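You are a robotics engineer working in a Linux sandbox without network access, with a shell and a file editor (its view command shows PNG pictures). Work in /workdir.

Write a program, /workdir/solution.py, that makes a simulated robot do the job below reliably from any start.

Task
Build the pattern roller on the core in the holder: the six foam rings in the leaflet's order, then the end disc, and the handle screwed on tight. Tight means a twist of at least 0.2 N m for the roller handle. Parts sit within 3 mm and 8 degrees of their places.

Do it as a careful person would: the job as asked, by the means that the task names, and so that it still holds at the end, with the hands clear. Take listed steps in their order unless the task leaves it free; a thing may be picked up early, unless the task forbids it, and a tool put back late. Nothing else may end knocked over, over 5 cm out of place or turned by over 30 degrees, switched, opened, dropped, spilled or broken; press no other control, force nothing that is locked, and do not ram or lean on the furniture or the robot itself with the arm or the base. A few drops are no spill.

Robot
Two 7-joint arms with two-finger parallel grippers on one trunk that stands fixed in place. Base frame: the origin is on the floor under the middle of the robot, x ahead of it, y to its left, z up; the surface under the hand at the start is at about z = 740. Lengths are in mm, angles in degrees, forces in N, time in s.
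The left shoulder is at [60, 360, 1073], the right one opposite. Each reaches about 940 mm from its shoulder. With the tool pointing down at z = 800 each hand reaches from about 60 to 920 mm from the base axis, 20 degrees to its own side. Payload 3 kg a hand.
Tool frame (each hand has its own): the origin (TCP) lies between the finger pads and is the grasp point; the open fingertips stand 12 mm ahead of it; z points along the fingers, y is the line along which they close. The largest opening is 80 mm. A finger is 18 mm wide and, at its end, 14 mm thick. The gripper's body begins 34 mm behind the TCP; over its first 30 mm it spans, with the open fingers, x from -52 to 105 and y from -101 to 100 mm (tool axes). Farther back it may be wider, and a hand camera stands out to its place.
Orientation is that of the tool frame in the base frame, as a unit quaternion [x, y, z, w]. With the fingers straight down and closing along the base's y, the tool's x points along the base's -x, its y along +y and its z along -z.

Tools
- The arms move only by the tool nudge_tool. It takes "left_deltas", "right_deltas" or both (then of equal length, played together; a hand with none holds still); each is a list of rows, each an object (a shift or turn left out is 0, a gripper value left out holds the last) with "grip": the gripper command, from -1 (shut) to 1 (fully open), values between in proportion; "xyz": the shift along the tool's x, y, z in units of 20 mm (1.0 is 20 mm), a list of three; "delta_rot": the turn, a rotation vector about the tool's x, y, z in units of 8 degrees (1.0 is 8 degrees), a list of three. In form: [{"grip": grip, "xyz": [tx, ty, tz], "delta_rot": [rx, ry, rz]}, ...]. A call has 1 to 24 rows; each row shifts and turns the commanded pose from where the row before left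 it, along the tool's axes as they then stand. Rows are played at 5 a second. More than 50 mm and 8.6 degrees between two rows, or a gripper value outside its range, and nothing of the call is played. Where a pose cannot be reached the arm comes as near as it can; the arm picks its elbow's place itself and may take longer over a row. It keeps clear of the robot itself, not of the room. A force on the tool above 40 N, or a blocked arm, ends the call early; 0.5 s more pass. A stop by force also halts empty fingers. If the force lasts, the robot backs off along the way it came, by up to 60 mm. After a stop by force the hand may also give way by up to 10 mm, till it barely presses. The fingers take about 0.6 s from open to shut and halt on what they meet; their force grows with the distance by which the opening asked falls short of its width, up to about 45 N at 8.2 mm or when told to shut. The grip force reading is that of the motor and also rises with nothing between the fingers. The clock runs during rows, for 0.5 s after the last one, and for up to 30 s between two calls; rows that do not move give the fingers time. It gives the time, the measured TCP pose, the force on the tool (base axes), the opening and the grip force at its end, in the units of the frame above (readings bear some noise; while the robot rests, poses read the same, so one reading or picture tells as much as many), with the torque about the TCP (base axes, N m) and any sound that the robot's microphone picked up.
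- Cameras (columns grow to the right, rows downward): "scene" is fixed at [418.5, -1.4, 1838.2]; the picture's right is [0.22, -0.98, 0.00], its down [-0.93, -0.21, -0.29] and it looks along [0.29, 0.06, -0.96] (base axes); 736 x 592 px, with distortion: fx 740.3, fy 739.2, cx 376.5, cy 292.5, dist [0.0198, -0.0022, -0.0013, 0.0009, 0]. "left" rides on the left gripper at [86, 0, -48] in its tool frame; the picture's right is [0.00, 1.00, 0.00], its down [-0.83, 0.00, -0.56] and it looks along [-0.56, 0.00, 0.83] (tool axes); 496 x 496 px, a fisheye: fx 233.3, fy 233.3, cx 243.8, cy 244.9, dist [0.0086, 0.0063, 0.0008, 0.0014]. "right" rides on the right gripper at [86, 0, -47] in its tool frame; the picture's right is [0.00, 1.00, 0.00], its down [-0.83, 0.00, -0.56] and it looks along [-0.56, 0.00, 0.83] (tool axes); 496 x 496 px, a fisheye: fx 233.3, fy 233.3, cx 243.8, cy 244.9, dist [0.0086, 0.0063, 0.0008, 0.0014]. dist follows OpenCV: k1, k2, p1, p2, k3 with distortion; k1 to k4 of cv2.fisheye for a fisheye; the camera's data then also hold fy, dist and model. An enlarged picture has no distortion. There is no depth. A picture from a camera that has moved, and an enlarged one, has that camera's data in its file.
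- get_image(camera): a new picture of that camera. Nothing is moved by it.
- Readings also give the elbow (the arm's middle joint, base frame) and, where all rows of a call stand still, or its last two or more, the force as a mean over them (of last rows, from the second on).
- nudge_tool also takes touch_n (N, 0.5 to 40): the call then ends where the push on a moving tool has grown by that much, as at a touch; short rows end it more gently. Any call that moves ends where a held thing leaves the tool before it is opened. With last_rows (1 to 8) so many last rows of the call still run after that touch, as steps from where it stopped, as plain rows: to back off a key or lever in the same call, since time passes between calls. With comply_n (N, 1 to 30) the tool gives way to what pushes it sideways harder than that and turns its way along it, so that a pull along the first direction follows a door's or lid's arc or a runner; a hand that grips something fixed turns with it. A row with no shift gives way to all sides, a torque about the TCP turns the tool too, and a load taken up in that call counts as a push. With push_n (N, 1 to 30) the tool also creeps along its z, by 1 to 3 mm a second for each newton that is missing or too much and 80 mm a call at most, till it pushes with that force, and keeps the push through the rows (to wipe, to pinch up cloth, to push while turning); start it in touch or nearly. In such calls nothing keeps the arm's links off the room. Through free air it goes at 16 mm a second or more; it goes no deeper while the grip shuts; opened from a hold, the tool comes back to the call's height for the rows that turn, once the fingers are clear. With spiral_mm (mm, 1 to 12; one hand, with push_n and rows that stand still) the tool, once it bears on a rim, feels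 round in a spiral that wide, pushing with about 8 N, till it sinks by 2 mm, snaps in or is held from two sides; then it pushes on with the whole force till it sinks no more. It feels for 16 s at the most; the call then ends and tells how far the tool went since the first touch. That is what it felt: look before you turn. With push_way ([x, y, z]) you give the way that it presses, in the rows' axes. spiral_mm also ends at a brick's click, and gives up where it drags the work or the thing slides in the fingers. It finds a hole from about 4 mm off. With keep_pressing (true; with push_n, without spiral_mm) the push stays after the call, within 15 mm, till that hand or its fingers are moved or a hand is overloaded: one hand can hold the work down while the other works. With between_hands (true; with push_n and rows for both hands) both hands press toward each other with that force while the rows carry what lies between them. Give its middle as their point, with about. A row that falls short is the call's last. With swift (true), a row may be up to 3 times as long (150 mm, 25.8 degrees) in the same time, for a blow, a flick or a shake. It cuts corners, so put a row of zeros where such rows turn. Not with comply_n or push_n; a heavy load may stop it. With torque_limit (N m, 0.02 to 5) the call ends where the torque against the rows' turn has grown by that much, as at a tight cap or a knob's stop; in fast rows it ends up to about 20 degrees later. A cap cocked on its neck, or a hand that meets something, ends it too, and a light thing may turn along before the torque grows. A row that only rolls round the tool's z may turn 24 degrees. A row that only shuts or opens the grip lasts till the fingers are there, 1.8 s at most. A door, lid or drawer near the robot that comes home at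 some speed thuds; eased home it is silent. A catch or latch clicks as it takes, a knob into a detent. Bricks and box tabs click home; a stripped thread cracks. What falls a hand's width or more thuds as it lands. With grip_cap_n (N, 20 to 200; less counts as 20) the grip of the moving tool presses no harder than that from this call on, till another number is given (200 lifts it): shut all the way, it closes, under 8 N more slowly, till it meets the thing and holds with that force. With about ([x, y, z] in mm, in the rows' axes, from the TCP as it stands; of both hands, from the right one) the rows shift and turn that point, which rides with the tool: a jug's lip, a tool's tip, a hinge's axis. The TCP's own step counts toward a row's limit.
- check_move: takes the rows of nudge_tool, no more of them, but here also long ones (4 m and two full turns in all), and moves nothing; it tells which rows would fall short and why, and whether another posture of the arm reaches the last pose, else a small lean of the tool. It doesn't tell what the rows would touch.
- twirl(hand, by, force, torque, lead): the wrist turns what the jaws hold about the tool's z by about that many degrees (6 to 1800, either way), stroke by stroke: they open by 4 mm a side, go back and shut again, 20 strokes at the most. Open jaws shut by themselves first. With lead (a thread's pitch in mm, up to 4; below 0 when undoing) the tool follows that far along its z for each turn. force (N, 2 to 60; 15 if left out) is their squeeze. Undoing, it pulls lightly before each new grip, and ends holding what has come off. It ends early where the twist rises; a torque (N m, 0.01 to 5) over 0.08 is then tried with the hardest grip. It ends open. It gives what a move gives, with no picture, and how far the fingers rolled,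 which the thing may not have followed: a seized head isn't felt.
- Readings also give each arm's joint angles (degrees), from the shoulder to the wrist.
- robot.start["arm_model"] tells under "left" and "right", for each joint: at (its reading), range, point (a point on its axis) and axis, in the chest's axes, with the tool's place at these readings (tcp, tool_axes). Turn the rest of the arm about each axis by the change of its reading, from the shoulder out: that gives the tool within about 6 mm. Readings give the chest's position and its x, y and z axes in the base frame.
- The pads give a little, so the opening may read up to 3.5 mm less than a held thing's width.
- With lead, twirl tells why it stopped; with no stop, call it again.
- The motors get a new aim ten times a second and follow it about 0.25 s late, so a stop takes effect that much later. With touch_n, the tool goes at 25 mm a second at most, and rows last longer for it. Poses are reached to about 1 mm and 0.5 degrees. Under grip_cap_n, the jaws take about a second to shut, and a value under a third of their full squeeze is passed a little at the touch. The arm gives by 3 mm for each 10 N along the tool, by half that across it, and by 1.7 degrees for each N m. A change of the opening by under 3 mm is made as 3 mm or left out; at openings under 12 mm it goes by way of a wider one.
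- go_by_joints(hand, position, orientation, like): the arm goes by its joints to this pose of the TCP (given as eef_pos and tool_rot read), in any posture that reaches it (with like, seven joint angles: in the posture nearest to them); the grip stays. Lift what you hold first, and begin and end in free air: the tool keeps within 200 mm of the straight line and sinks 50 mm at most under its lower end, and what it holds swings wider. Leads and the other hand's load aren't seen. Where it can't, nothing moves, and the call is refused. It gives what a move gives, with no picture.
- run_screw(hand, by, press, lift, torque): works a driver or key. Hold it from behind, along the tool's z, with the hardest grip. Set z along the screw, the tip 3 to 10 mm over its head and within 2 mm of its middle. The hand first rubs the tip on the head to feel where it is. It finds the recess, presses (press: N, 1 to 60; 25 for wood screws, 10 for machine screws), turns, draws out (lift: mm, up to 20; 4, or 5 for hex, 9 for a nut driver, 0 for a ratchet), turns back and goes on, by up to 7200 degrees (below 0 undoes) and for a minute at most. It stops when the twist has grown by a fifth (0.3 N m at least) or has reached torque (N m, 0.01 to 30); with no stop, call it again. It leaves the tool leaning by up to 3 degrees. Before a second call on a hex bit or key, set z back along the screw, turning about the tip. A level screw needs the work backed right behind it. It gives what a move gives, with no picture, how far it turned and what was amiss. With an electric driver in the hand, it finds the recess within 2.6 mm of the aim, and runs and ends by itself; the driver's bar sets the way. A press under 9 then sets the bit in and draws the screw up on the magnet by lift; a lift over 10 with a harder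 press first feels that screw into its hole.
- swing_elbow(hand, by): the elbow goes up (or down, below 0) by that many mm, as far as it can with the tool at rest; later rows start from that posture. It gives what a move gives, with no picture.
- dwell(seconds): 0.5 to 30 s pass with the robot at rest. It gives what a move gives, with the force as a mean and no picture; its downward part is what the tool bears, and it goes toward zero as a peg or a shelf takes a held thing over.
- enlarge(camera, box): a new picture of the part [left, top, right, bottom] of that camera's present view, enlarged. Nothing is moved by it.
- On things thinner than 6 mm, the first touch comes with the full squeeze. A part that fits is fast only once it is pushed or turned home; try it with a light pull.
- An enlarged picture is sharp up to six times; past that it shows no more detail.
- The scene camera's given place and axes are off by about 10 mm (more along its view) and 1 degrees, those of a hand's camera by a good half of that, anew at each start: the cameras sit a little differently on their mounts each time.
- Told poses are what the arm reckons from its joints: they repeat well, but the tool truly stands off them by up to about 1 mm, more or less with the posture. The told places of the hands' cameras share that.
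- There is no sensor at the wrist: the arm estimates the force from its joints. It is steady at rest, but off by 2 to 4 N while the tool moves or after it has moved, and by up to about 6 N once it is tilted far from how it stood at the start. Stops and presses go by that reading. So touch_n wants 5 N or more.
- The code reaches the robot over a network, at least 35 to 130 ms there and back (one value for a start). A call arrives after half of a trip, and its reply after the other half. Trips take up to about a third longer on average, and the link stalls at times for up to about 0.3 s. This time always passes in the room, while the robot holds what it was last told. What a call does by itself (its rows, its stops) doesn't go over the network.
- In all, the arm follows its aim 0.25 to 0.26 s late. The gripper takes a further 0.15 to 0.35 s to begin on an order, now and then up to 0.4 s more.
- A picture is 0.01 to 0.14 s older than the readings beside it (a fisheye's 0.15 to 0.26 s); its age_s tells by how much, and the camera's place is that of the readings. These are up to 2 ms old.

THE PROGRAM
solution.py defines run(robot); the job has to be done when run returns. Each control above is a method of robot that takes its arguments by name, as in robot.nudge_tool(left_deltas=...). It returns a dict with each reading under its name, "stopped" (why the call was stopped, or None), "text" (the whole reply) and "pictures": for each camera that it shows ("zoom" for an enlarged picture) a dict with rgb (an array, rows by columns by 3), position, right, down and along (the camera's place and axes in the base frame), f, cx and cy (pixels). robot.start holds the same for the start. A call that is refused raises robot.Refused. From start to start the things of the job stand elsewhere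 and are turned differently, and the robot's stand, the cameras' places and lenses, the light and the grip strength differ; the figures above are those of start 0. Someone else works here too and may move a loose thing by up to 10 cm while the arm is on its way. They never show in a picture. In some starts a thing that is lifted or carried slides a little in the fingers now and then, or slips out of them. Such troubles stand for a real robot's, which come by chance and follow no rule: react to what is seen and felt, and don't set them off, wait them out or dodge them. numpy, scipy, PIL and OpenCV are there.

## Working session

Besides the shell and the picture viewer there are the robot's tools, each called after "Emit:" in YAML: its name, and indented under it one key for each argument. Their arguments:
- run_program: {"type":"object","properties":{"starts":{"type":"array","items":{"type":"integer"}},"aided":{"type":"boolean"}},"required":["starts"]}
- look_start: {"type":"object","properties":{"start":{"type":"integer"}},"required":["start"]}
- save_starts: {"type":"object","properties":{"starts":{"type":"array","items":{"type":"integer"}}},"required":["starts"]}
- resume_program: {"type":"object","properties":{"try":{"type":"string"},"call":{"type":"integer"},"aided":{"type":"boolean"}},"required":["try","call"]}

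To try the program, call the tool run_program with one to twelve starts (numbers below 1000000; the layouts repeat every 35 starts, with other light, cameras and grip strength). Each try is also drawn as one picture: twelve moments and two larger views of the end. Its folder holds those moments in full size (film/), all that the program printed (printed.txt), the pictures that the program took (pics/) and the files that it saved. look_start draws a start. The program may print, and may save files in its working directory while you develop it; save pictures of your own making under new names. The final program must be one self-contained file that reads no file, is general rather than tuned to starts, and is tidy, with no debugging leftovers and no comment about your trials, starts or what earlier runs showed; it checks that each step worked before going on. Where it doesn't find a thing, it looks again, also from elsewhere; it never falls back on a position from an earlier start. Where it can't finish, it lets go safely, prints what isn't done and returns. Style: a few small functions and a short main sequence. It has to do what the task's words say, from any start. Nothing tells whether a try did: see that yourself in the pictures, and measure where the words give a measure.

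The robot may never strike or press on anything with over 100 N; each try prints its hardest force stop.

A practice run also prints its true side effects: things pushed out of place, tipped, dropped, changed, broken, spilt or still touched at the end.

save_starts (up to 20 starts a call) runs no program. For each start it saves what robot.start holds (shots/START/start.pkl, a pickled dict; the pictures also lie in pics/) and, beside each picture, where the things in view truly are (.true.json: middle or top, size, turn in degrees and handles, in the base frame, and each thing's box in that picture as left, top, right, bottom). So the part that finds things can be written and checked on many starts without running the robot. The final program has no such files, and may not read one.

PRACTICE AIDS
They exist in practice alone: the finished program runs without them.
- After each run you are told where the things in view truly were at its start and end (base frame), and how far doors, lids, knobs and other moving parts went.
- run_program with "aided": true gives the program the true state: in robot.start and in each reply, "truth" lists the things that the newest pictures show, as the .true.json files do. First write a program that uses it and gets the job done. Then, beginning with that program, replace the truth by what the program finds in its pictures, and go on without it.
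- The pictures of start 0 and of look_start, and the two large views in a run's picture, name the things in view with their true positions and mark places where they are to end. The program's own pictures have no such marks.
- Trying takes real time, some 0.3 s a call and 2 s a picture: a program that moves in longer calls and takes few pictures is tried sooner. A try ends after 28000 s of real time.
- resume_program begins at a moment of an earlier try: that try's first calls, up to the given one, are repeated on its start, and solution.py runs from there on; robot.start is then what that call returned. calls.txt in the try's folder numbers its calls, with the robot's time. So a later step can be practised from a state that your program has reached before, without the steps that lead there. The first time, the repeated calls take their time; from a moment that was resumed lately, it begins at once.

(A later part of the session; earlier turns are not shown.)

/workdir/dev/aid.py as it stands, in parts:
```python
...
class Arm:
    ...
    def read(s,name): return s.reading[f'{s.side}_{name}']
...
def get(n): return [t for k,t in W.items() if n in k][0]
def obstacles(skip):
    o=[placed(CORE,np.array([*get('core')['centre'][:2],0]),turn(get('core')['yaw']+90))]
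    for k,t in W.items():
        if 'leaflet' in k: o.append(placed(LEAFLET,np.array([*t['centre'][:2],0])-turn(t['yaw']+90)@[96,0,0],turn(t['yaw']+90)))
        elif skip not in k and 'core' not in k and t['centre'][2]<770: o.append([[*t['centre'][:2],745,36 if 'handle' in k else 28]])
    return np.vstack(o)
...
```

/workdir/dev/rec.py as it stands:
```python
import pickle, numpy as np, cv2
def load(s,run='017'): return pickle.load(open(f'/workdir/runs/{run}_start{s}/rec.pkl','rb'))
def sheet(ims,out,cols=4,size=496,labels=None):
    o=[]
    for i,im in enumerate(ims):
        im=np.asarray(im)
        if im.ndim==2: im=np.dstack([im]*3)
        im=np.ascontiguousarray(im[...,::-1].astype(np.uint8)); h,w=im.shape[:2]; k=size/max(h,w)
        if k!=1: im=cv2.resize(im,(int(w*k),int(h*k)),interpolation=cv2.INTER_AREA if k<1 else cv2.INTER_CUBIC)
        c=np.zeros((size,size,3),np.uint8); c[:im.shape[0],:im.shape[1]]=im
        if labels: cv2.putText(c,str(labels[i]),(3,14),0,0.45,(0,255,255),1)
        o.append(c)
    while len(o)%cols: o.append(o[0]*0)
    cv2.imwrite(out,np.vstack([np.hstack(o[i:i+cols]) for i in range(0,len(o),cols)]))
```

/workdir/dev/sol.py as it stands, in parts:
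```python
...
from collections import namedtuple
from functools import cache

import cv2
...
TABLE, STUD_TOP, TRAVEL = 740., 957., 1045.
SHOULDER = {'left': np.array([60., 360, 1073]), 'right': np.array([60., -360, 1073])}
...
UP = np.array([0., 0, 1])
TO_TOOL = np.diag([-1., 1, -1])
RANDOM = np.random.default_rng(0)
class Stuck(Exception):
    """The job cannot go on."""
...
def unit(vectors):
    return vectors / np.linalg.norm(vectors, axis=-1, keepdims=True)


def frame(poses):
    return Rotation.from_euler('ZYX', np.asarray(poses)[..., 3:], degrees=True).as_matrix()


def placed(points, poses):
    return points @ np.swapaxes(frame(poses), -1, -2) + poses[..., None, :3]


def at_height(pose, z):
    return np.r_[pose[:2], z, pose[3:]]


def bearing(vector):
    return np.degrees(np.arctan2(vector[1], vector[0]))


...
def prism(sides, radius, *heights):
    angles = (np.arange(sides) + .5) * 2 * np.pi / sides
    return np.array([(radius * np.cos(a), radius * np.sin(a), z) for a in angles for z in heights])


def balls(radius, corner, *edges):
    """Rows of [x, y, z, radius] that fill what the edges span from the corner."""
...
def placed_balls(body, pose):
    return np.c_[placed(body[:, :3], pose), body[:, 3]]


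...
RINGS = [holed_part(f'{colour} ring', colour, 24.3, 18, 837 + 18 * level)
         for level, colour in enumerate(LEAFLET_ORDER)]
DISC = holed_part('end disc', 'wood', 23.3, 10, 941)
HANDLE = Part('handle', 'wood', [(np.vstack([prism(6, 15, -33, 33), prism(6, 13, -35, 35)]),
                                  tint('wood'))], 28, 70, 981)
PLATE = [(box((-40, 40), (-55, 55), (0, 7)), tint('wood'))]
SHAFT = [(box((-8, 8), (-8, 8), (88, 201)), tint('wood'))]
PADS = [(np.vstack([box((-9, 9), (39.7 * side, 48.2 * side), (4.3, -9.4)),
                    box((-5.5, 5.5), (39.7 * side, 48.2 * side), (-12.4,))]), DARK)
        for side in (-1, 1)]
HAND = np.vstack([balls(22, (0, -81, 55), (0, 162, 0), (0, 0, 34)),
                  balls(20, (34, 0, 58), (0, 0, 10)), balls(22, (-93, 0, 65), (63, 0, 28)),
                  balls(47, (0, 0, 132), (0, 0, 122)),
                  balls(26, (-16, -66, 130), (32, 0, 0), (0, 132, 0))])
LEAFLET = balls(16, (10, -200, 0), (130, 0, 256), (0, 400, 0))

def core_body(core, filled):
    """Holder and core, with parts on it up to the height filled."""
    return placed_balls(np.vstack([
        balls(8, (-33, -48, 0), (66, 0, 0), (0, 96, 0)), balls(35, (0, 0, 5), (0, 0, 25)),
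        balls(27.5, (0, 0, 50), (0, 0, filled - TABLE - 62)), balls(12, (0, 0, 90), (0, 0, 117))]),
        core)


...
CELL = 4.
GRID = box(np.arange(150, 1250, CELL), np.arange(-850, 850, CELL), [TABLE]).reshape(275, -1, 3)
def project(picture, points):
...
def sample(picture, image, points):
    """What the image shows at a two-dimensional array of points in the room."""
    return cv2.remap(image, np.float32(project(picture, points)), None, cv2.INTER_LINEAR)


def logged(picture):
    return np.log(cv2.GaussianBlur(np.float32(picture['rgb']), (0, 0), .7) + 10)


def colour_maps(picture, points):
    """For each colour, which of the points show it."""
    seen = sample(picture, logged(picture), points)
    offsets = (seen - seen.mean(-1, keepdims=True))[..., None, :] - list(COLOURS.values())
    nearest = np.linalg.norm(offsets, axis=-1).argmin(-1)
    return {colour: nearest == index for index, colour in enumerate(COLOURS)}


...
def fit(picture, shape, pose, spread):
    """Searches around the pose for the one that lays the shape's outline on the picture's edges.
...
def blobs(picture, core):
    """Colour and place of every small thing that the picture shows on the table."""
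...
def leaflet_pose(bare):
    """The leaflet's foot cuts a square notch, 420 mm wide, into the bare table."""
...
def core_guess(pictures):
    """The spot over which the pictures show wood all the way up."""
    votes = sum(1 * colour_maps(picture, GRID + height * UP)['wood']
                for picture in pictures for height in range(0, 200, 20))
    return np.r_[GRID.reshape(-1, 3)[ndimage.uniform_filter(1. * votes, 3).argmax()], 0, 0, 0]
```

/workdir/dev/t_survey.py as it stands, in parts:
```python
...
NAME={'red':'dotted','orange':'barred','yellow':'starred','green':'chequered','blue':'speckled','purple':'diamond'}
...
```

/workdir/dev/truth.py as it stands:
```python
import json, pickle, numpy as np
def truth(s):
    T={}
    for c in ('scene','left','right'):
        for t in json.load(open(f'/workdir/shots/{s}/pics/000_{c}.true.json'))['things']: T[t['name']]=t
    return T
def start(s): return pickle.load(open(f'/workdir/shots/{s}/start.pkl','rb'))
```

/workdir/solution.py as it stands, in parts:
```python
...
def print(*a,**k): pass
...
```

```bash
cd /workdir; python3 - <<'E'
s=open('dev/sol.py').read()
s=s.replace("from functools import cache\n","")
s=s.replace("(39.7 * side, 48.2 * side), (4.3, -9.4)","(40.3 * side, 48.8 * side), (4.9, -8.8)").replace("(39.7 * side, 48.2 * side), (-12.4,)","(40.3 * side, 48.8 * side), (-11.8,)")
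s=s.replace("LEAFLET = balls(16, (10, -200, 0), (130, 0, 256), (0, 400, 0))","LEAFLET = balls(16, (10, -215, 0), (130, 0, 256), (0, 430, 0))")
s=s.replace('''def bearing(vector):''','''def moved_with(hand, part, goal):
    """Where a hand that holds a part comes to be when the part goes to the goal."""
    offset = (hand[:3] - part[:3]) @ frame(part) @ frame(goal).T
    return np.r_[goal[:3] + offset, hand[3:] + goal[3:] - part[3:]]


def steps_between(start, end, step):
    count = max(np.linalg.norm((end - start)[:3]) / step, np.linalg.norm((end - start)[3:]) / 7.5)
    return np.linspace(start, end, 2 + int(count))[1:]


def bearing(vector):''')
s+='''

# ---------------------------------------------------------------- the arms

def arm_body(side, pose):
    """Balls around hand, wrist and forearm, and by how much the pose is within reach."""
    shoulder, axis, outward = SHOULDER[side], frame(pose)[:, 2], np.sign(SHOULDER[side][1])
    top = pose[:3] + 207 * axis
    level = unit((top - shoulder) * [1, 1, 0])
    ahead = level - .35 * UP
    wrist = top - 88 * unit(ahead - ahead @ axis * axis)
    span, line = np.linalg.norm(wrist - shoulder), unit(wrist - shoulder)
    along = np.clip((span ** 2 + 327 ** 2 - 393 ** 2) / (2 * span), -327, 327)
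    elbow = shoulder + along * line + np.sqrt(327 ** 2 - along ** 2) * unit(UP - line[2] * line)
    inward = np.cross(level, UP) * outward
    body = np.vstack([placed_balls(HAND, pose), balls(57, wrist, 75 * inward),
                      balls(57, wrist + 60 * inward, elbow - wrist - 60 * inward)])
    twist = (pose[3] - bearing(level)) * outward
    return body, min(714 - span, span - 330, twist + 200, 110 - twist)


class Arm:
    """One arm with its fingers and its camera."""

    def __init__(self, robot, side):
        self.robot, self.side, self.pose = robot, side, np.zeros(6)
        self.camera_shift, self.camera_turn = np.zeros(3), np.eye(3)
        self.note(robot.start)

    def note(self, reply):
        self.stopped, self.gap = reply['stopped'], reply[f'{self.side}_finger_gap']
        axes = Rotation.from_quat(reply[f'{self.side}_tool_rot']).as_matrix() @ TO_TOOL
        angles = Rotation.from_matrix(axes).as_euler('ZYX', degrees=True)
        angles[0] += 360 * round((self.pose[3] - angles[0]) / 360)
        self.pose = np.r_[reply[f'{self.side}_eef_pos'], angles]

    def nudge(self, rows, **options):
        self.note(self.robot.nudge_tool(**{f'{self.side}_deltas': rows}, **options))

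    def move(self, *poses, step=45, **options):
        """Goes straight from pose to pose, and tells whether it got there."""
        way = [self.pose]
        for pose in (*poses, poses[-1]):
            way.extend(steps_between(way[-1], pose, step))
        for first in range(0, len(way) - 1, 20):
            leg = np.array(way[first:first + 21])
            axes = frame(leg) @ TO_TOOL
            turns = Rotation.from_matrix(axes[:-1].swapaxes(1, 2) @ axes[1:]).as_rotvec(degrees=True)
            self.nudge([{'xyz': list(shift @ tool / 20), 'delta_rot': list(turn / 8)}
                        for shift, tool, turn in zip(np.diff(leg[:, :3], axis=0), axes, turns)],
                       **options)
            if self.stopped or np.linalg.norm(self.pose - leg[-1]) > 15:
                return False
        return True

    def travel(self, pose):
        """Goes up, across above all things and down, and then corrects what is left."""
        start, end = (at_height(p, max(p[2], TRAVEL)) for p in (self.pose, pose))
        way = steps_between(start, end, 40)
        for point in way[:-1]:
            for _ in range(40):
                if arm_body(self.side, point)[1] < 0 and point[0] > 500:
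                    point[:2] += 5 * unit(SHOULDER[self.side][:2] - point[:2])
        return self.move(start, *way, pose) and self.move(pose)

    def go_to_lookout(self, number=0):
        mirror = np.sign(SHOULDER[self.side][1])
        pose = LOOKOUTS[number] * [1, mirror, 1, mirror, 1, 1]
        if np.linalg.norm(self.pose - pose) > 15 and not any(self.travel(pose) for _ in range(3)):
            raise Stuck(f'the {self.side} arm is blocked')

    def jaws(self, gap):
        self.nudge([{'grip': gap / 40 - 1}])

    def holds(self, part):
        return abs(self.gap - part.width) < 7

    def look(self, point=None, radius=0):
        """The camera's whole picture, or an enlarged one of what lies around a point."""
        picture = self.corrected(self.robot.get_image(camera=self.side)['pictures'][self.side])
        if point is None:
            return picture
        half = 1.1 * picture['f'] * radius / np.linalg.norm(point[:3] - picture['position'])
        half, middle = np.clip(half, 30, 150), project(picture, point[:3])
        middle = np.clip(middle, half, picture['rgb'].shape[0] - 1 - half)
        area = [int(edge) for edge in (*middle - half, *middle + half)]
        return self.corrected(self.robot.enlarge(camera=self.side, box=area)['pictures']['zoom'])

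    def corrected(self, picture):
        tcp, axes = self.pose[:3], frame(self.pose)
        turn = axes @ self.camera_turn @ axes.T
        return dict(picture, position=tcp + turn @ (picture['position'] - tcp - axes @ self.camera_shift),
                    **{name: turn @ picture[name] for name in ('right', 'down', 'along')})

    def calibrate(self):
        """Finds how the camera truly sits from where it sees the open finger pads."""
        self.jaws(80)
        for number in range(len(LOOKOUTS)):
            self.go_to_lookout(number)
            seen, support = fit(self.look(), PADS, self.pose, (6, 6, 6, .7, 0, .7))
            if support > .85:
                self.camera_shift = (seen - self.pose)[:3] @ frame(self.pose)
                self.camera_turn = frame(seen).T @ frame(self.pose)
                return
        raise Stuck(f'the {self.side} camera does not show its fingers')


# ---------------------------------------------------------------- finding things

LOOKOUTS = np.array([[440., 400, 1150, -35, -12, 0], [640, 330, 1120, -60, -5, 0],
                     [400, 240, 1150, 0, -12, 0], [560, 480, 1150, -110, -12, 0]])
Scene = namedtuple('Scene', 'pose obstacles spots')


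def find_core(arms):
    for number in range(len(LOOKOUTS)):
        for arm in arms:
            arm.go_to_lookout(number)
        guess = core_guess([arm.look() for arm in arms])
        arm = nearest_arm(arms, guess)
        picture = arm.look(guess, 90)
        core, support = max((fit(picture, PLATE, guess + [0, 0, 0, yaw, 0, 0], (8, 8, 0, 25, 0, 0))
                             for yaw in (-60, 0, 60)), key=lambda found: found[1])
        for arm in arms:
            arm.go_to_lookout()
        if support > .55 and (core := measure_core(nearest_arm(arms, core), core)) is not None:
            return core
    raise Stuck('the core was not found')


def measure_core(arm, core):
    """Looks at the core from four sides, so that what the camera has wrong cancels out."""
    shifts, outward = [], np.sign(SHOULDER[arm.side][1])
    for twist in (90, 0, -90, -180):
        yaw = bearing(core[:3] - SHOULDER[arm.side]) + twist * outward
        if arm.travel(np.r_[core[:2], 1020, yaw, 0, 0]):
            picture, across = arm.look(core[:3] + 150 * UP, 70), frame(arm.pose)[:2, 1]
            plate, _ = fit(picture, PLATE, core, (4, 4, 0, 3, 0, 0))
            shaft, support = fit(picture, SHAFT, plate, (3, 3, 0, 0, 0, 0))
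            if support > .4:
                shifts.append([*2 * across * (across @ (shaft - core)[:2]), 0, plate[3] - core[3], 0, 0])
    arm.go_to_lookout()
    return core + np.mean(shifts, axis=0) if len(shifts) == 4 else None


def nearest_arm(arms, pose):
    return min(arms, key=lambda arm: np.linalg.norm(pose[:3] - SHOULDER[arm.side]))


def plain_end_first(picture, pose):
    """Turns a lying handle's pose round if the end that faces the camera shows it to be wrong."""
    toward = unit(picture['position'] - pose[:3]) @ frame(pose)[:, 2]
    middle, around = (np.median(sample(picture, logged(picture), placed(
        prism(12, radius, 35 * np.sign(toward)), pose)[None]).mean(-1)) for radius in (1.5, 8))
    hole = around - middle > .15
    wrong = abs(toward) > .4 and hole == (toward > 0)
    return pose + [0, 0, 0, 180 * wrong, 0, 0]


def identify(arm, part, point):
    """The pose of the part that fits best to a blob of its colour, and how well."""
    picture = arm.look(point, 70)
    lying = [(13, yaw, -90) for yaw in (-45, 45)] if part is HANDLE else []
    fits = []
    for height, yaw, pitch in [(part.height / 2, 0, 0), *lying]:
        ray = picture['position'] - point
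        guess = np.r_[point + ray * (TABLE + height - point[2]) / ray[2], yaw, pitch, 0]
        fits.append(fit(picture, part.shape, guess, (5, 5, 0, 30, 0, 0)))
    pose, support = max(fits, key=lambda found: found[1])
    return plain_end_first(picture, pose) if pose[4] else pose, support


def free_spots(bare):
    """Places with bare table all around, those between the arms first."""
    clear = CELL * ndimage.distance_transform_edt(ndimage.uniform_filter(1. * bare, 6) > .5)
    spots = GRID[::14, ::14][clear[::14, ::14] > 85]
    return sorted(spots, key=lambda spot: np.hypot(spot[0] - 480, spot[1]))[:8]


def survey(arms, core, part):
    """Finds the part, what else stands about, and free places on the table."""
    things, bare = [], False
    for number in range(len(LOOKOUTS)):
        fits = []
        for arm in arms:
            arm.go_to_lookout(number)
            picture = arm.look()
            bare = bare | colour_maps(picture, GRID)['teal']
            for colour, point in blobs(picture, core):
                things.append([*point[:2], TABLE + 3, 36 if colour == 'wood' else 30])
                if colour == part.colour:
                    fits.append(identify(arm, part, point))
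        pose, support = max(fits, key=lambda found: found[1], default=(None, 0))
        if support > .65:
            others = [thing for thing in things if np.linalg.norm(thing[:2] - pose[:2]) > 35]
            leaflet = placed_balls(LEAFLET, leaflet_pose(bare))
            return Scene(pose, np.vstack([leaflet, *others]), free_spots(bare))
    raise Stuck(f'the {part.name} was not found')


def seated(arms, core, part):
    """Whether a camera sees the part at its height on the core, measured from the holder."""
    for arm in arms:
        picture = arm.look(at_height(core, 870), 170)
        plate, _ = fit(picture, PLATE, core, (4, 4, 0, 0, 0, 0))
        seen, support = fit(picture, part.shape[:1], at_height(plate, part.seat), (1, 1, 5, 0, 0, 0))
        if support > .55 and abs(seen[2] - part.seat) < 3:
            return True
    return False


# ---------------------------------------------------------------- planning

Plan = namedtuple('Plan', 'room arm pick put goal')
LEANS = (0, -10, 10, -20, 20, -28, 30, 40)


def opening(part):
    return part.width + 20


def room(arm, pose, gap, obstacles):
    """How many mm the arm has to spare at the pose, as to its reach and to things in the way."""
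    body, slack = arm_body(arm.side, pose)
    slack = min(slack, arm_body(arm.side, at_height(pose, TRAVEL))[1])
    least = min(20, 3 * slack, (body[:, 2] - body[:, 3]).min() - TABLE + 8)
    if least < 0:
        return least - 20
    fingers = [balls(9, (0, side * (gap / 2 + 7), -5), (0, side * 12, 36)) for side in (-1, 1)]
    body = np.vstack([body, placed_balls(np.vstack(fingers), pose)])
    return min(least, (cdist(body[:, :3], obstacles[:, :3]) - body[:, 3:] - obstacles[:, 3]).min())


def grips(part, pose):
    """Hand poses that take the part with the fingertips just off the table."""
    every = 180 if pose[4] else 60 if part is HANDLE else 10
    for twist, lean in itertools.product(range(-540, 540, every), LEANS):
        hand = np.array([0, 0, 0, pose[3] + twist, lean, 0])
        pads = pose[:3] + frame(pose)[:, 2] * (22 if part is HANDLE else 0)
        lowest = TABLE + 2 + 9 * (np.cos(np.radians(lean)) + abs(np.sin(np.radians(lean))))
        hand[:3] = np.r_[pads[:2], max(pads[2], lowest)] + 3 * frame(hand)[:, 2]
        if abs(hand[3]) < 240:
            yield hand


def best_plan(arms, part, pose, picks, goals, at_pick, at_put):
    """The pick and the goal that leave the most room, with the hand as upright as may be."""
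    def awkward(hand):
        return .15 * abs(hand[4]) + .02 * abs(hand[3]) + RANDOM.random()

    gap, best, best_value = opening(part), Plan(-np.inf, *[None] * 4), -np.inf
    options = [(room(arm, pick, gap, at_pick[arm]), awkward(pick), arm, pick)
               for pick in picks for arm in arms]
    for spare, cost, arm, pick in sorted(options, key=lambda option: option[1] - option[0]):
        if spare - cost <= best_value + 3 or spare < -15:
            break
        for goal in goals:
            put = moved_with(pick, pose, goal)
            if abs(put[3]) < 240:
                least = min(spare, room(arm, put, gap, at_put[arm]))
                value = least - cost - .01 * abs(put[3])
                if value > best_value:
                    best, best_value = Plan(least, arm, pick, put, goal), value
    return best


def choose(arms, core, part, scene):
    """Plans the part's next move: on to the core, the handle upright first, or else into the open."""
    def on_table(height, pitch):
        return [np.r_[spot[:2], TABLE + height, yaw, pitch, 0]
                for spot in scene.spots for yaw in range(-540, 540, 30)]

    pose, picks = scene.pose, list(grips(part, scene.pose))
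    around = {arm: np.vstack([scene.obstacles, arm_body(other.side, other.lookout())[0]])
              for arm, other in itertools.permutations(arms)}
    with_core = {arm: np.vstack([around[arm], core_body(core, part.seat - part.height / 2)])
                 for arm in arms}
    if pose[4]:
        fit_for_it = [pick for pick in picks if pick[4] <= -20 and np.cos(np.radians(pick[3] - pose[3])) > 0]
        plan = best_plan(arms, part, pose, fit_for_it, on_table(35, 0), with_core, with_core)
    else:
        fit_for_it = [pick for pick in picks if part is not HANDLE or not pick[4]]
        goals = [np.r_[core[:2], max(part.seat, 925), core[3] + twist, 0, 0]
                 for twist in range(-720, 720, 30 if part is HANDLE else 90)]
        plan = best_plan(arms, part, pose, fit_for_it, goals, with_core, around)
    if plan.room < 4:
        aside = best_plan(arms, part, pose, picks, on_table(pose[2] - TABLE, pose[4]), with_core, with_core)
        plan = aside if aside.room > plan.room + 2 else plan
    if plan.room < -10:
        raise Stuck(f'the {part.name} cannot be reached')
    return plan
'''
s=s.replace('''    def go_to_lookout(self, number=0):
        mirror = np.sign(SHOULDER[self.side][1])
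        pose = LOOKOUTS[number] * [1, mirror, 1, mirror, 1, 1]
''','''    def lookout(self, number=0):
        mirror = np.sign(SHOULDER[self.side][1])
        return LOOKOUTS[number] * [1, mirror, 1, mirror, 1, 1]

    def go_to_lookout(self, number=0):
        pose = self.lookout(number)
''')
open('dev/sol.py','w').write(s)
E
cat > dev/t_plan.py <<'E'
import sys,time,os; sys.path.insert(0,'dev')
from rec import *
from truth import *
from sol import *
from t_survey import calibrate, NAME
class R: pass
def layouts():
    if os.path.exists('tmp/layouts.pkl'): return pickle.load(open('tmp/layouts.pkl','rb'))
    out=[]
    for s in range(35):
        st=start(s); T=truth(s); get=lambda n:([t for k,t in T.items() if n in k]+[None])[0]
        pics=[calibrate(st['pictures'][c],np.array(st[c+'_eef_pos']),Rotation.from_quat(st[c+'_tool_rot']).as_matrix())[0] for c in ('left','right')]
        bare=np.any([colour_maps(p,GRID)['teal'] for p in pics],0)
        core=np.r_[get('core')['centre'][:2],740,0,0,0] if get('core') else np.array([660.,0,740,0,0,0])
        P=[np.r_[get(n)['centre'],get(n)['yaw'],0,0] for n in [*NAME.values(),'disc']]
        h=get('handle'); P.append(np.r_[h['centre'],(h['yaw']+360)%360-180,-90,0])
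        out.append((core,leaflet_pose(bare),bare,P))
    pickle.dump(out,open('tmp/layouts.pkl','wb')); return out
r=R(); r.start=start(0); arms=[Arm(r,s) for s in SHOULDER]
PARTS=[*RINGS,DISC,HANDLE]
def sim(core,L,bare,P,k,pose):
    part=PARTS[k]; o=[]
    for rnd in range(5):
        ob=np.vstack([placed_balls(LEAFLET,L)]+[[*p[:2],743,36 if j>5 else 30] for j,p in enumerate(P) if j>k])
        b=bare.copy()
        for p in P[:k]: b|=np.linalg.norm(GRID[...,:2]-p[:2],axis=-1)<45
        try: plan=choose(arms,core,part,Scene(pose,ob,free_spots(b)))
        except Stuck: return o+['STUCK'],-99
        o.append((plan.arm.side[0],round(plan.room),int(plan.pick[3]),int(plan.pick[4]),'>',int(plan.put[3]),'core' if plan.goal[2]>900 else 'tab'))
        if plan.goal[2]>900: return o,min(a[1] for a in o)
        pose=plan.goal.copy(); pose[3]=(pose[3]+180)%360-180
    return o+['LOOP'],-99
if __name__=='__main__':
    t0=time.time()
    for s,(core,L,bare,P) in enumerate(layouts()):
        for k in range(8):
            t=time.time(); o,m=sim(core,L,bare,P,k,P[k])
            if m<10 or len(o)>1+(k==7) or time.time()-t>8: print(s,PARTS[k].name,'core',core[:2],'at',P[k][[0,1,3]],*[' '.join(map(str,a)) if isinstance(a,tuple) else a for a in o],'%.0fs'%(time.time()-t),sep=' | ',flush=True)
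    print(time.time()-t0)
E
python3 dev/t_plan.py
```

```text
0 | purple ring | core | [710.  50.] | at | [853.  46.  41.] | STUCK | 1s
3 | handle | core | [660. 150.] | at | [659. 259.  82.] | l 19 -98 -20 > 0 tab | r 20 180 -20 > 0 tab | l 20 0 0 > 0 core | 0s
4 | end disc | core | [660.  50.] | at | [836.  25. 165.] | STUCK | 1s
5 | handle | core | [660. 100.] | at | [830. 178. 111.] | STUCK | 0s
6 | end disc | core | [710. 150.] | at | [818.  90. -98.] | l -6 52 -28 > -30 core | 1s
8 | yellow ring | core | [710.  50.] | at | [827.  78. 101.] | STUCK | 1s
8 | handle | core | [710.  50.] | at | [791. 170. 133.] | l 18 -47 -20 > 0 tab | r 20 180 -20 > 0 tab | r 20 0 0 > 0 core | 0s
11 | orange ring | core | [710. -50.] | at | [814. -17. -63.] | l -3 -13 -20 > -40 core | 1s
12 | green ring | core | [710. 100.] | at | [796.  81. -92.] | STUCK | 1s
12 | handle | core | [710. 100.] | at | [ 680.  182. -180.] | l -3 -180 40 > 0 tab | r 20 0 -20 > 0 tab | l 20 0 0 > 0 core | 0s
13 | yellow ring | core | [660.  50.] | at | [786.  41.   8.] | l -5 78 40 > 70 core | 1s
15 | purple ring | core | [710.  50.] | at | [800.  96.  87.] | l 4 77 30 > 80 core | 0s
15 | handle | core | [710.  50.] | at | [662. 203.  94.] | l 20 -86 0 > 0 tab | l 20 -180 -20 > 0 tab | l 20 0 0 > 0 core | 0s
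16 | green ring | core | [ 660. -100.] | at | [727. -51. -92.] | l 3 -112 -20 > -20 core | 1s
17 | handle | core | [690.  50.] | at | [ 719. -346. -123.] | r 20 57 0 > 0 tab | l 20 0 0 > 0 tab | l 20 0 0 > 0 tab | l 20 0 0 > 0 tab | l 20 0 0 > 0 tab | LOOP | 1s
18 | handle | core | [ 690. -150.] | at | [ 699. -259. -117.] | r 12 63 -10 > 0 tab | l 20 -180 -20 > 0 tab | r 20 0 0 > 0 core | 0s
19 | yellow ring | core | [660.   0.] | at | [ 861.  -29. -149.] | STUCK | 1s
21 | blue ring | core | [660. 150.] | at | [ 739.  131. -117.] | l -2 53 40 > 80 core | 1s
22 | orange ring | core | [660. 200.] | at | [805. 210. 137.] | l -1 87 -20 > 40 core | 1s
22 | end disc | core | [660. 200.] | at | [ 893.  142. -107.] | STUCK | 1s
23 | purple ring | core | [660. -50.] | at | [731. -99. 158.] | r 7 138 -28 > -20 core | 1s
23 | handle | core | [660. -50.] | at | [ 817.  -69. -142.] | STUCK | 0s
24 | handle | core | [660. 100.] | at | [670. 252. 142.] | l 20 -38 0 > 0 tab | l 20 -180 -20 > 0 tab | l 20 0 0 > 0 core | 0s
25 | purple ring | core | [710. 150.] | at | [895. 145. -30.] | STUCK | 1s
26 | orange ring | core | [710.  50.] | at | [867. -19. -73.] | r 8 207 40 > -80 core | 0s
27 | purple ring | core | [660. -50.] | at | [769. -42. -40.] | l -1 80 40 > -150 core | 1s
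28 | green ring | core | [660.   0.] | at | [ 840.  -23. -136.] | STUCK | 1s
28 | handle | core | [660.   0.] | at | [641. 164. 105.] | l 20 -75 0 > 0 tab | r 20 0 0 > 0 tab | l 20 0 0 > 0 tab | r 20 0 0 > 0 tab | l 20 0 0 > 0 tab | LOOP | 1s
29 | purple ring | core | [760.  50.] | at | [840.  13.   1.] | STUCK | 1s
29 | handle | core | [760.  50.] | at | [ 837.  211. -169.] | l 20 11 -20 > 0 tab | r 20 180 -20 > 0 tab | l 20 0 0 > 0 core | 0s
30 | handle | core | [710. 100.] | at | [675. 247.  69.] | l 20 69 0 > 0 tab | l 20 0 -20 > 0 tab | l 20 0 0 > 0 core | 1s
32 | purple ring | core | [710. 100.] | at | [ 799.   29. -136.] | r 6 64 -28 > 20 core | 0s
32 | handle | core | [710. 100.] | at | [552. 106. 154.] | r 9 154 -20 > 0 tab | l 20 0 0 > 0 core | 0s
33 | handle | core | [710. 150.] | at | [634. 400. 134.] | l 20 -46 0 > 0 tab | r 20 180 -20 > 0 tab | l 20 0 0 > 0 core | 0s
209.73802757263184
```

```bash
cd /workdir
python3 - <<'E'
import sys; sys.path.insert(0,'dev')
from truth import *
import json
m=start(0)['arm_model']
for s in ('left','right'):
    print(s, {k:v for k,v in m[s].items() if k!='joints'} if isinstance(m[s],dict) else '')
    for j in m[s].get('joints',[]): print('  ',j)
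E
```

```text
left {'at': [6.23, -11.04, 5.57, 125.87, 1.19, 65.16, 11.22], 'range': [[-164.0, 164.0], [-99.0, 99.0], [-164.0, 164.0], [6.0, 174.0], [-164.0, 164.0], [-33.0, 179.0], [-209.0, 119.0]], 'point': [[60.0, 360.0, 0.0], [60.0, 360.0, 0.0], [-0.2, 366.6, 310.1], [79.1, 349.9, 325.9], [454.5, 273.7, 239.2], [454.5, 273.7, 239.2], [540.8, 256.6, 132.1]], 'axis': [[0.0, 0.0, -1.0], [0.1086, 0.9941, 0.0], [0.1904, -0.0208, -0.9815], [0.2028, 0.979, 0.0186], [-0.8899, 0.1764, 0.4207], [0.1943, 0.9809, -0.0003], [0.0006, 0.0002, 1.0]], 'slides': [False, False, False, False, False, False, False], 'tcp': [540.7, 256.6, 32.1], 'tool_axes': [[-1.0, -0.0002, 0.0006], [-0.0002, 1.0, -0.0002], [-0.0006, -0.0002, -1.0]]}
right {'at': [6.64, -12.19, 4.8, 126.55, 1.09, 65.59, 10.88], 'range': [[-164.0, 164.0], [-99.0, 99.0], [-164.0, 164.0], [6.0, 174.0], [-164.0, 164.0], [-33.0, 179.0], [-209.0, 119.0]], 'point': [[60.0, -360.0, 0.0], [60.0, -360.0, 0.0], [-6.3, -367.7, 308.9], [72.7, -351.6, 326.2], [449.3, -277.6, 242.7], [449.3, -277.6, 242.7], [535.8, -261.0, 135.8]], 'axis': [[0.0, 0.0, 1.0], [-0.1157, 0.9933, 0.0], [-0.2098, -0.0244, 0.9774], [-0.1965, 0.9804, -0.0177], [0.8944, 0.1718, -0.4131], [-0.1888, 0.982, -0.0003], [0.0003, -0.0003, -1.0]], 'slides': [False, False, False, False, False, False, False], 'tcp': [535.8, -261.1, 35.8], 'tool_axes': [[-1.0, -0.0001, -0.0003], [-0.0001, 1.0, -0.0003], [0.0003, -0.0003, -1.0]]}
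```

```bash
cd /workdir; cat > dev/build.sh <<'E'
#!/bin/bash
# build.sh [harness ...]: solution.py = dev/sol.py + harnesses
cd /workdir; cat dev/sol.py "$@" > solution.py; python3 -c "import ast;ast.parse(open('solution.py').read())"
E
chmod +x dev/build.sh
cat > dev/h_probe.py <<'E'

import pickle
_note=Arm.note
def note(s,reply): _note(s,reply); s.reply=reply
Arm.note=note
def run(robot):
    arms=[Arm(robot,s) for s in SHOULDER]
    for a in arms: a.go_to_lookout()
    a=arms[0]; a.jaws(10); core=np.array([660.,200,740]); H=bearing(core-SHOULDER['left']); F=frame([0,0,0,H,0,0]); OUT=[]
    def at(along,lat,z,yaw,pitch): return np.r_[(core+F@[along,lat,0])[:2],z,H+yaw,pitch,0]
    def probe(tag,p0,p1):
        if not a.travel(p0): print(tag,'start failed',a.stopped,(a.pose-p0).round()); return
        e=a.pose-p0
        ok=a.move(p1,step=20,touch_n=5); r=a.reply
        OUT.append(dict(tag=tag,pose=a.pose.copy(),q=r['left_joint angles'],elbow=r['left_elbow'],stopped=a.stopped,F=r['left_contact_force'],err=e))
        print(tag,'rel',((a.pose[:3]-core)@F).round().astype(int).tolist(),'hit' if a.stopped else 'free',np.round(r['left_contact_force']).astype(int).tolist())
        a.move(p0)
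    for along in (90,130,170,205,235):
        probe(f'out{along}',at(along,185,784,-180,25),at(along,20,784,-180,25))
        probe(f'in{along}',at(along,-140,784,-180,25),at(along,0,784,-180,25))
    for along in (90,130):
        for lat in (-30,0,30,60,90,115):
            probe(f'down{along},{lat}',at(along,lat,850,0,0) if along>120 else at(along,lat,850,-180,0),at(along,lat,778,0,0) if along>120 else at(along,lat,778,-180,0))
    for z in (885,812):
        for yaw in range(-180,120,30):
            probe(f'body{z},{yaw}',at(-150,0,z,yaw,0),at(-30,0,z,yaw,0))
    a.go_to_lookout()
    pickle.dump(OUT,open('probe.pkl','wb'))
    print('settle',np.abs([o['err'] for o in OUT]).max(0).round(2),np.std([o['err'] for o in OUT],0).round(2))
E
dev/build.sh dev/h_probe.py
```

```text
(no output)
```

Emit:
run_program:
  starts: [22]
  aided: true

```text
start 22: the program ran to its end; ended at 449 s after 183 calls; force stops 1, the hardest at 40 N; side effects: none; picture: runs/018_start22/film.png
truly, at the start (base frame, mm): dotted foam ring middle [511.0, -47.0, 749.0], turned -131.0 degrees; barred foam ring middle [805.0, 210.0, 749.0], turned 137.0 degrees; starred foam ring middle [462.0, 151.0, 749.0], turned 143.0 degrees; chequered foam ring middle [610.0, 476.0, 749.0], turned 93.0 degrees; speckled foam ring middle [555.0, 166.0, 749.0], turned -134.0 degrees; diamond foam ring middle [696.0, 79.0, 749.0], turned 131.0 degrees; end disc middle [893.0, 142.0, 745.0], turned -107.0 degrees; roller handle middle [664.0, 359.0, 753.0], turned 95.0 degrees; roller core middle [660.0, 200.0, 852.0], turned -90.0 degrees
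truly, at the end (base frame, mm): dotted foam ring middle [511.0, -47.0, 749.0], turned -131.0 degrees; barred foam ring middle [805.0, 210.0, 749.0], turned 137.0 degrees; starred foam ring middle [462.0, 151.0, 749.0], turned 143.0 degrees; chequered foam ring middle [610.0, 476.0, 749.0], turned 93.0 degrees; speckled foam ring middle [555.0, 166.0, 749.0], turned -134.0 degrees; diamond foam ring middle [696.0, 79.0, 749.0], turned 131.0 degrees; end disc middle [893.0, 142.0, 745.0], turned -107.0 degrees; roller handle middle [664.0, 359.0, 753.0], turned 95.0 degrees; roller core middle [660.0, 200.0, 852.0], turned -90.0 degrees
out90 rel [91, 64, 45] hit [0, -1, 0]
in90 rel [79, -82, 53] hit [-2, 0, -1]
out130 rel [119, 116, 47] hit [-2, 0, 0]
in130 rel [129, -114, 47] hit [-2, -1, -1]
out170 rel [170, 128, 50] hit [-2, -1, -1]
in170 rel [170, -106, 47] hit [-4, -2, -2]
out205 rel [205, 121, 48] hit [-2, 0, 1]
in205 rel [217, -68, 48] hit [-2, 0, 1]
out235 start failed stopped in row 2 (left hand): the force on the tool passed its limit at 40 N (the readings are from after the stop); the commanded pose is now the measured one [ 4.  1. 37.  0.  1. -1.]
in235 start failed None [ 87. 316. 250.   0.   1.  -1.]
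down90,-30 rel [97, -30, 58] hit [-2, 0, -2]
down90,0 rel [97, 0, 59] hit [-3, 0, 0]
down90,30 rel [97, 31, 61] hit [0, 0, 1]
down90,60 rel [97, 60, 61] hit [-1, 0, 1]
down90,90 rel [97, 90, 62] hit [-3, 1, 1]
down90,115 rel [93, 117, 44] free [-1, -1, 0]
down130,-30 rel [130, -31, 38] free [-1, -2, 0]
down130,0 rel [130, 0, 38] free [-2, 0, 1]
down130,30 rel [130, 31, 38] free [-4, -1, 0]
down130,60 rel [130, 60, 39] free [-2, -1, -1]
down130,90 rel [130, 90, 38] free [-1, -1, -1]
down130,115 rel [130, 115, 37] free [-3, -2, -1]
body885,-180 rel [-108, 0, 145] hit [-3, 0, 0]
body885,-150 rel [-30, 0, 145] free [-3, 0, -1]
body885,-120 rel [-50, -1, 145] hit [-2, -3, -1]
body885,-90 rel [-106, 0, 146] hit [-4, 1, 2]
body885,-60 rel [-46, 2, 144] hit [-4, 1, 1]
body885,-30 rel [-73, -1, 145] hit [-1, 0, 2]
body885,0 rel [-58, 0, 146] hit [-1, 1, 0]
body885,30 rel [-41, 2, 145] hit [-2, 0, 2]
body885,60 rel [-50, 0, 145] hit [-2, 0, 1]
body885,90 rel [-107, 0, 144] hit [-3, -1, 1]
body812,-180 rel [-116, 0, 72] hit [-4, 1, 0]
body812,-150 rel [-51, 0, 71] hit [-3, 1, 0]
body812,-120 rel [-76, -1, 71] hit [-3, -2, 0]
body812,-90 rel [-108, 0, 72] hit [-5, 1, 1]
body812,-60 rel [-78, 1, 72] hit [-4, -1, 1]
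body812,-30 rel [-54, -1, 72] hit [-3, 1, -1]
body812,0 rel [-59, 1, 72] hit [-5, 0, 0]
body812,30 rel [-48, 0, 72] hit [-4, 0, 2]
body812,60 rel [-56, -1, 72] hit [-3, 0, 1]
body812,90 rel [-109, 0, 72] hit [-3, -1, 1]
settle [0.74 0.95 1.1  0.36 0.42 0.52] [0.32 0.35 0.43 0.16 0.15 0.18]
```

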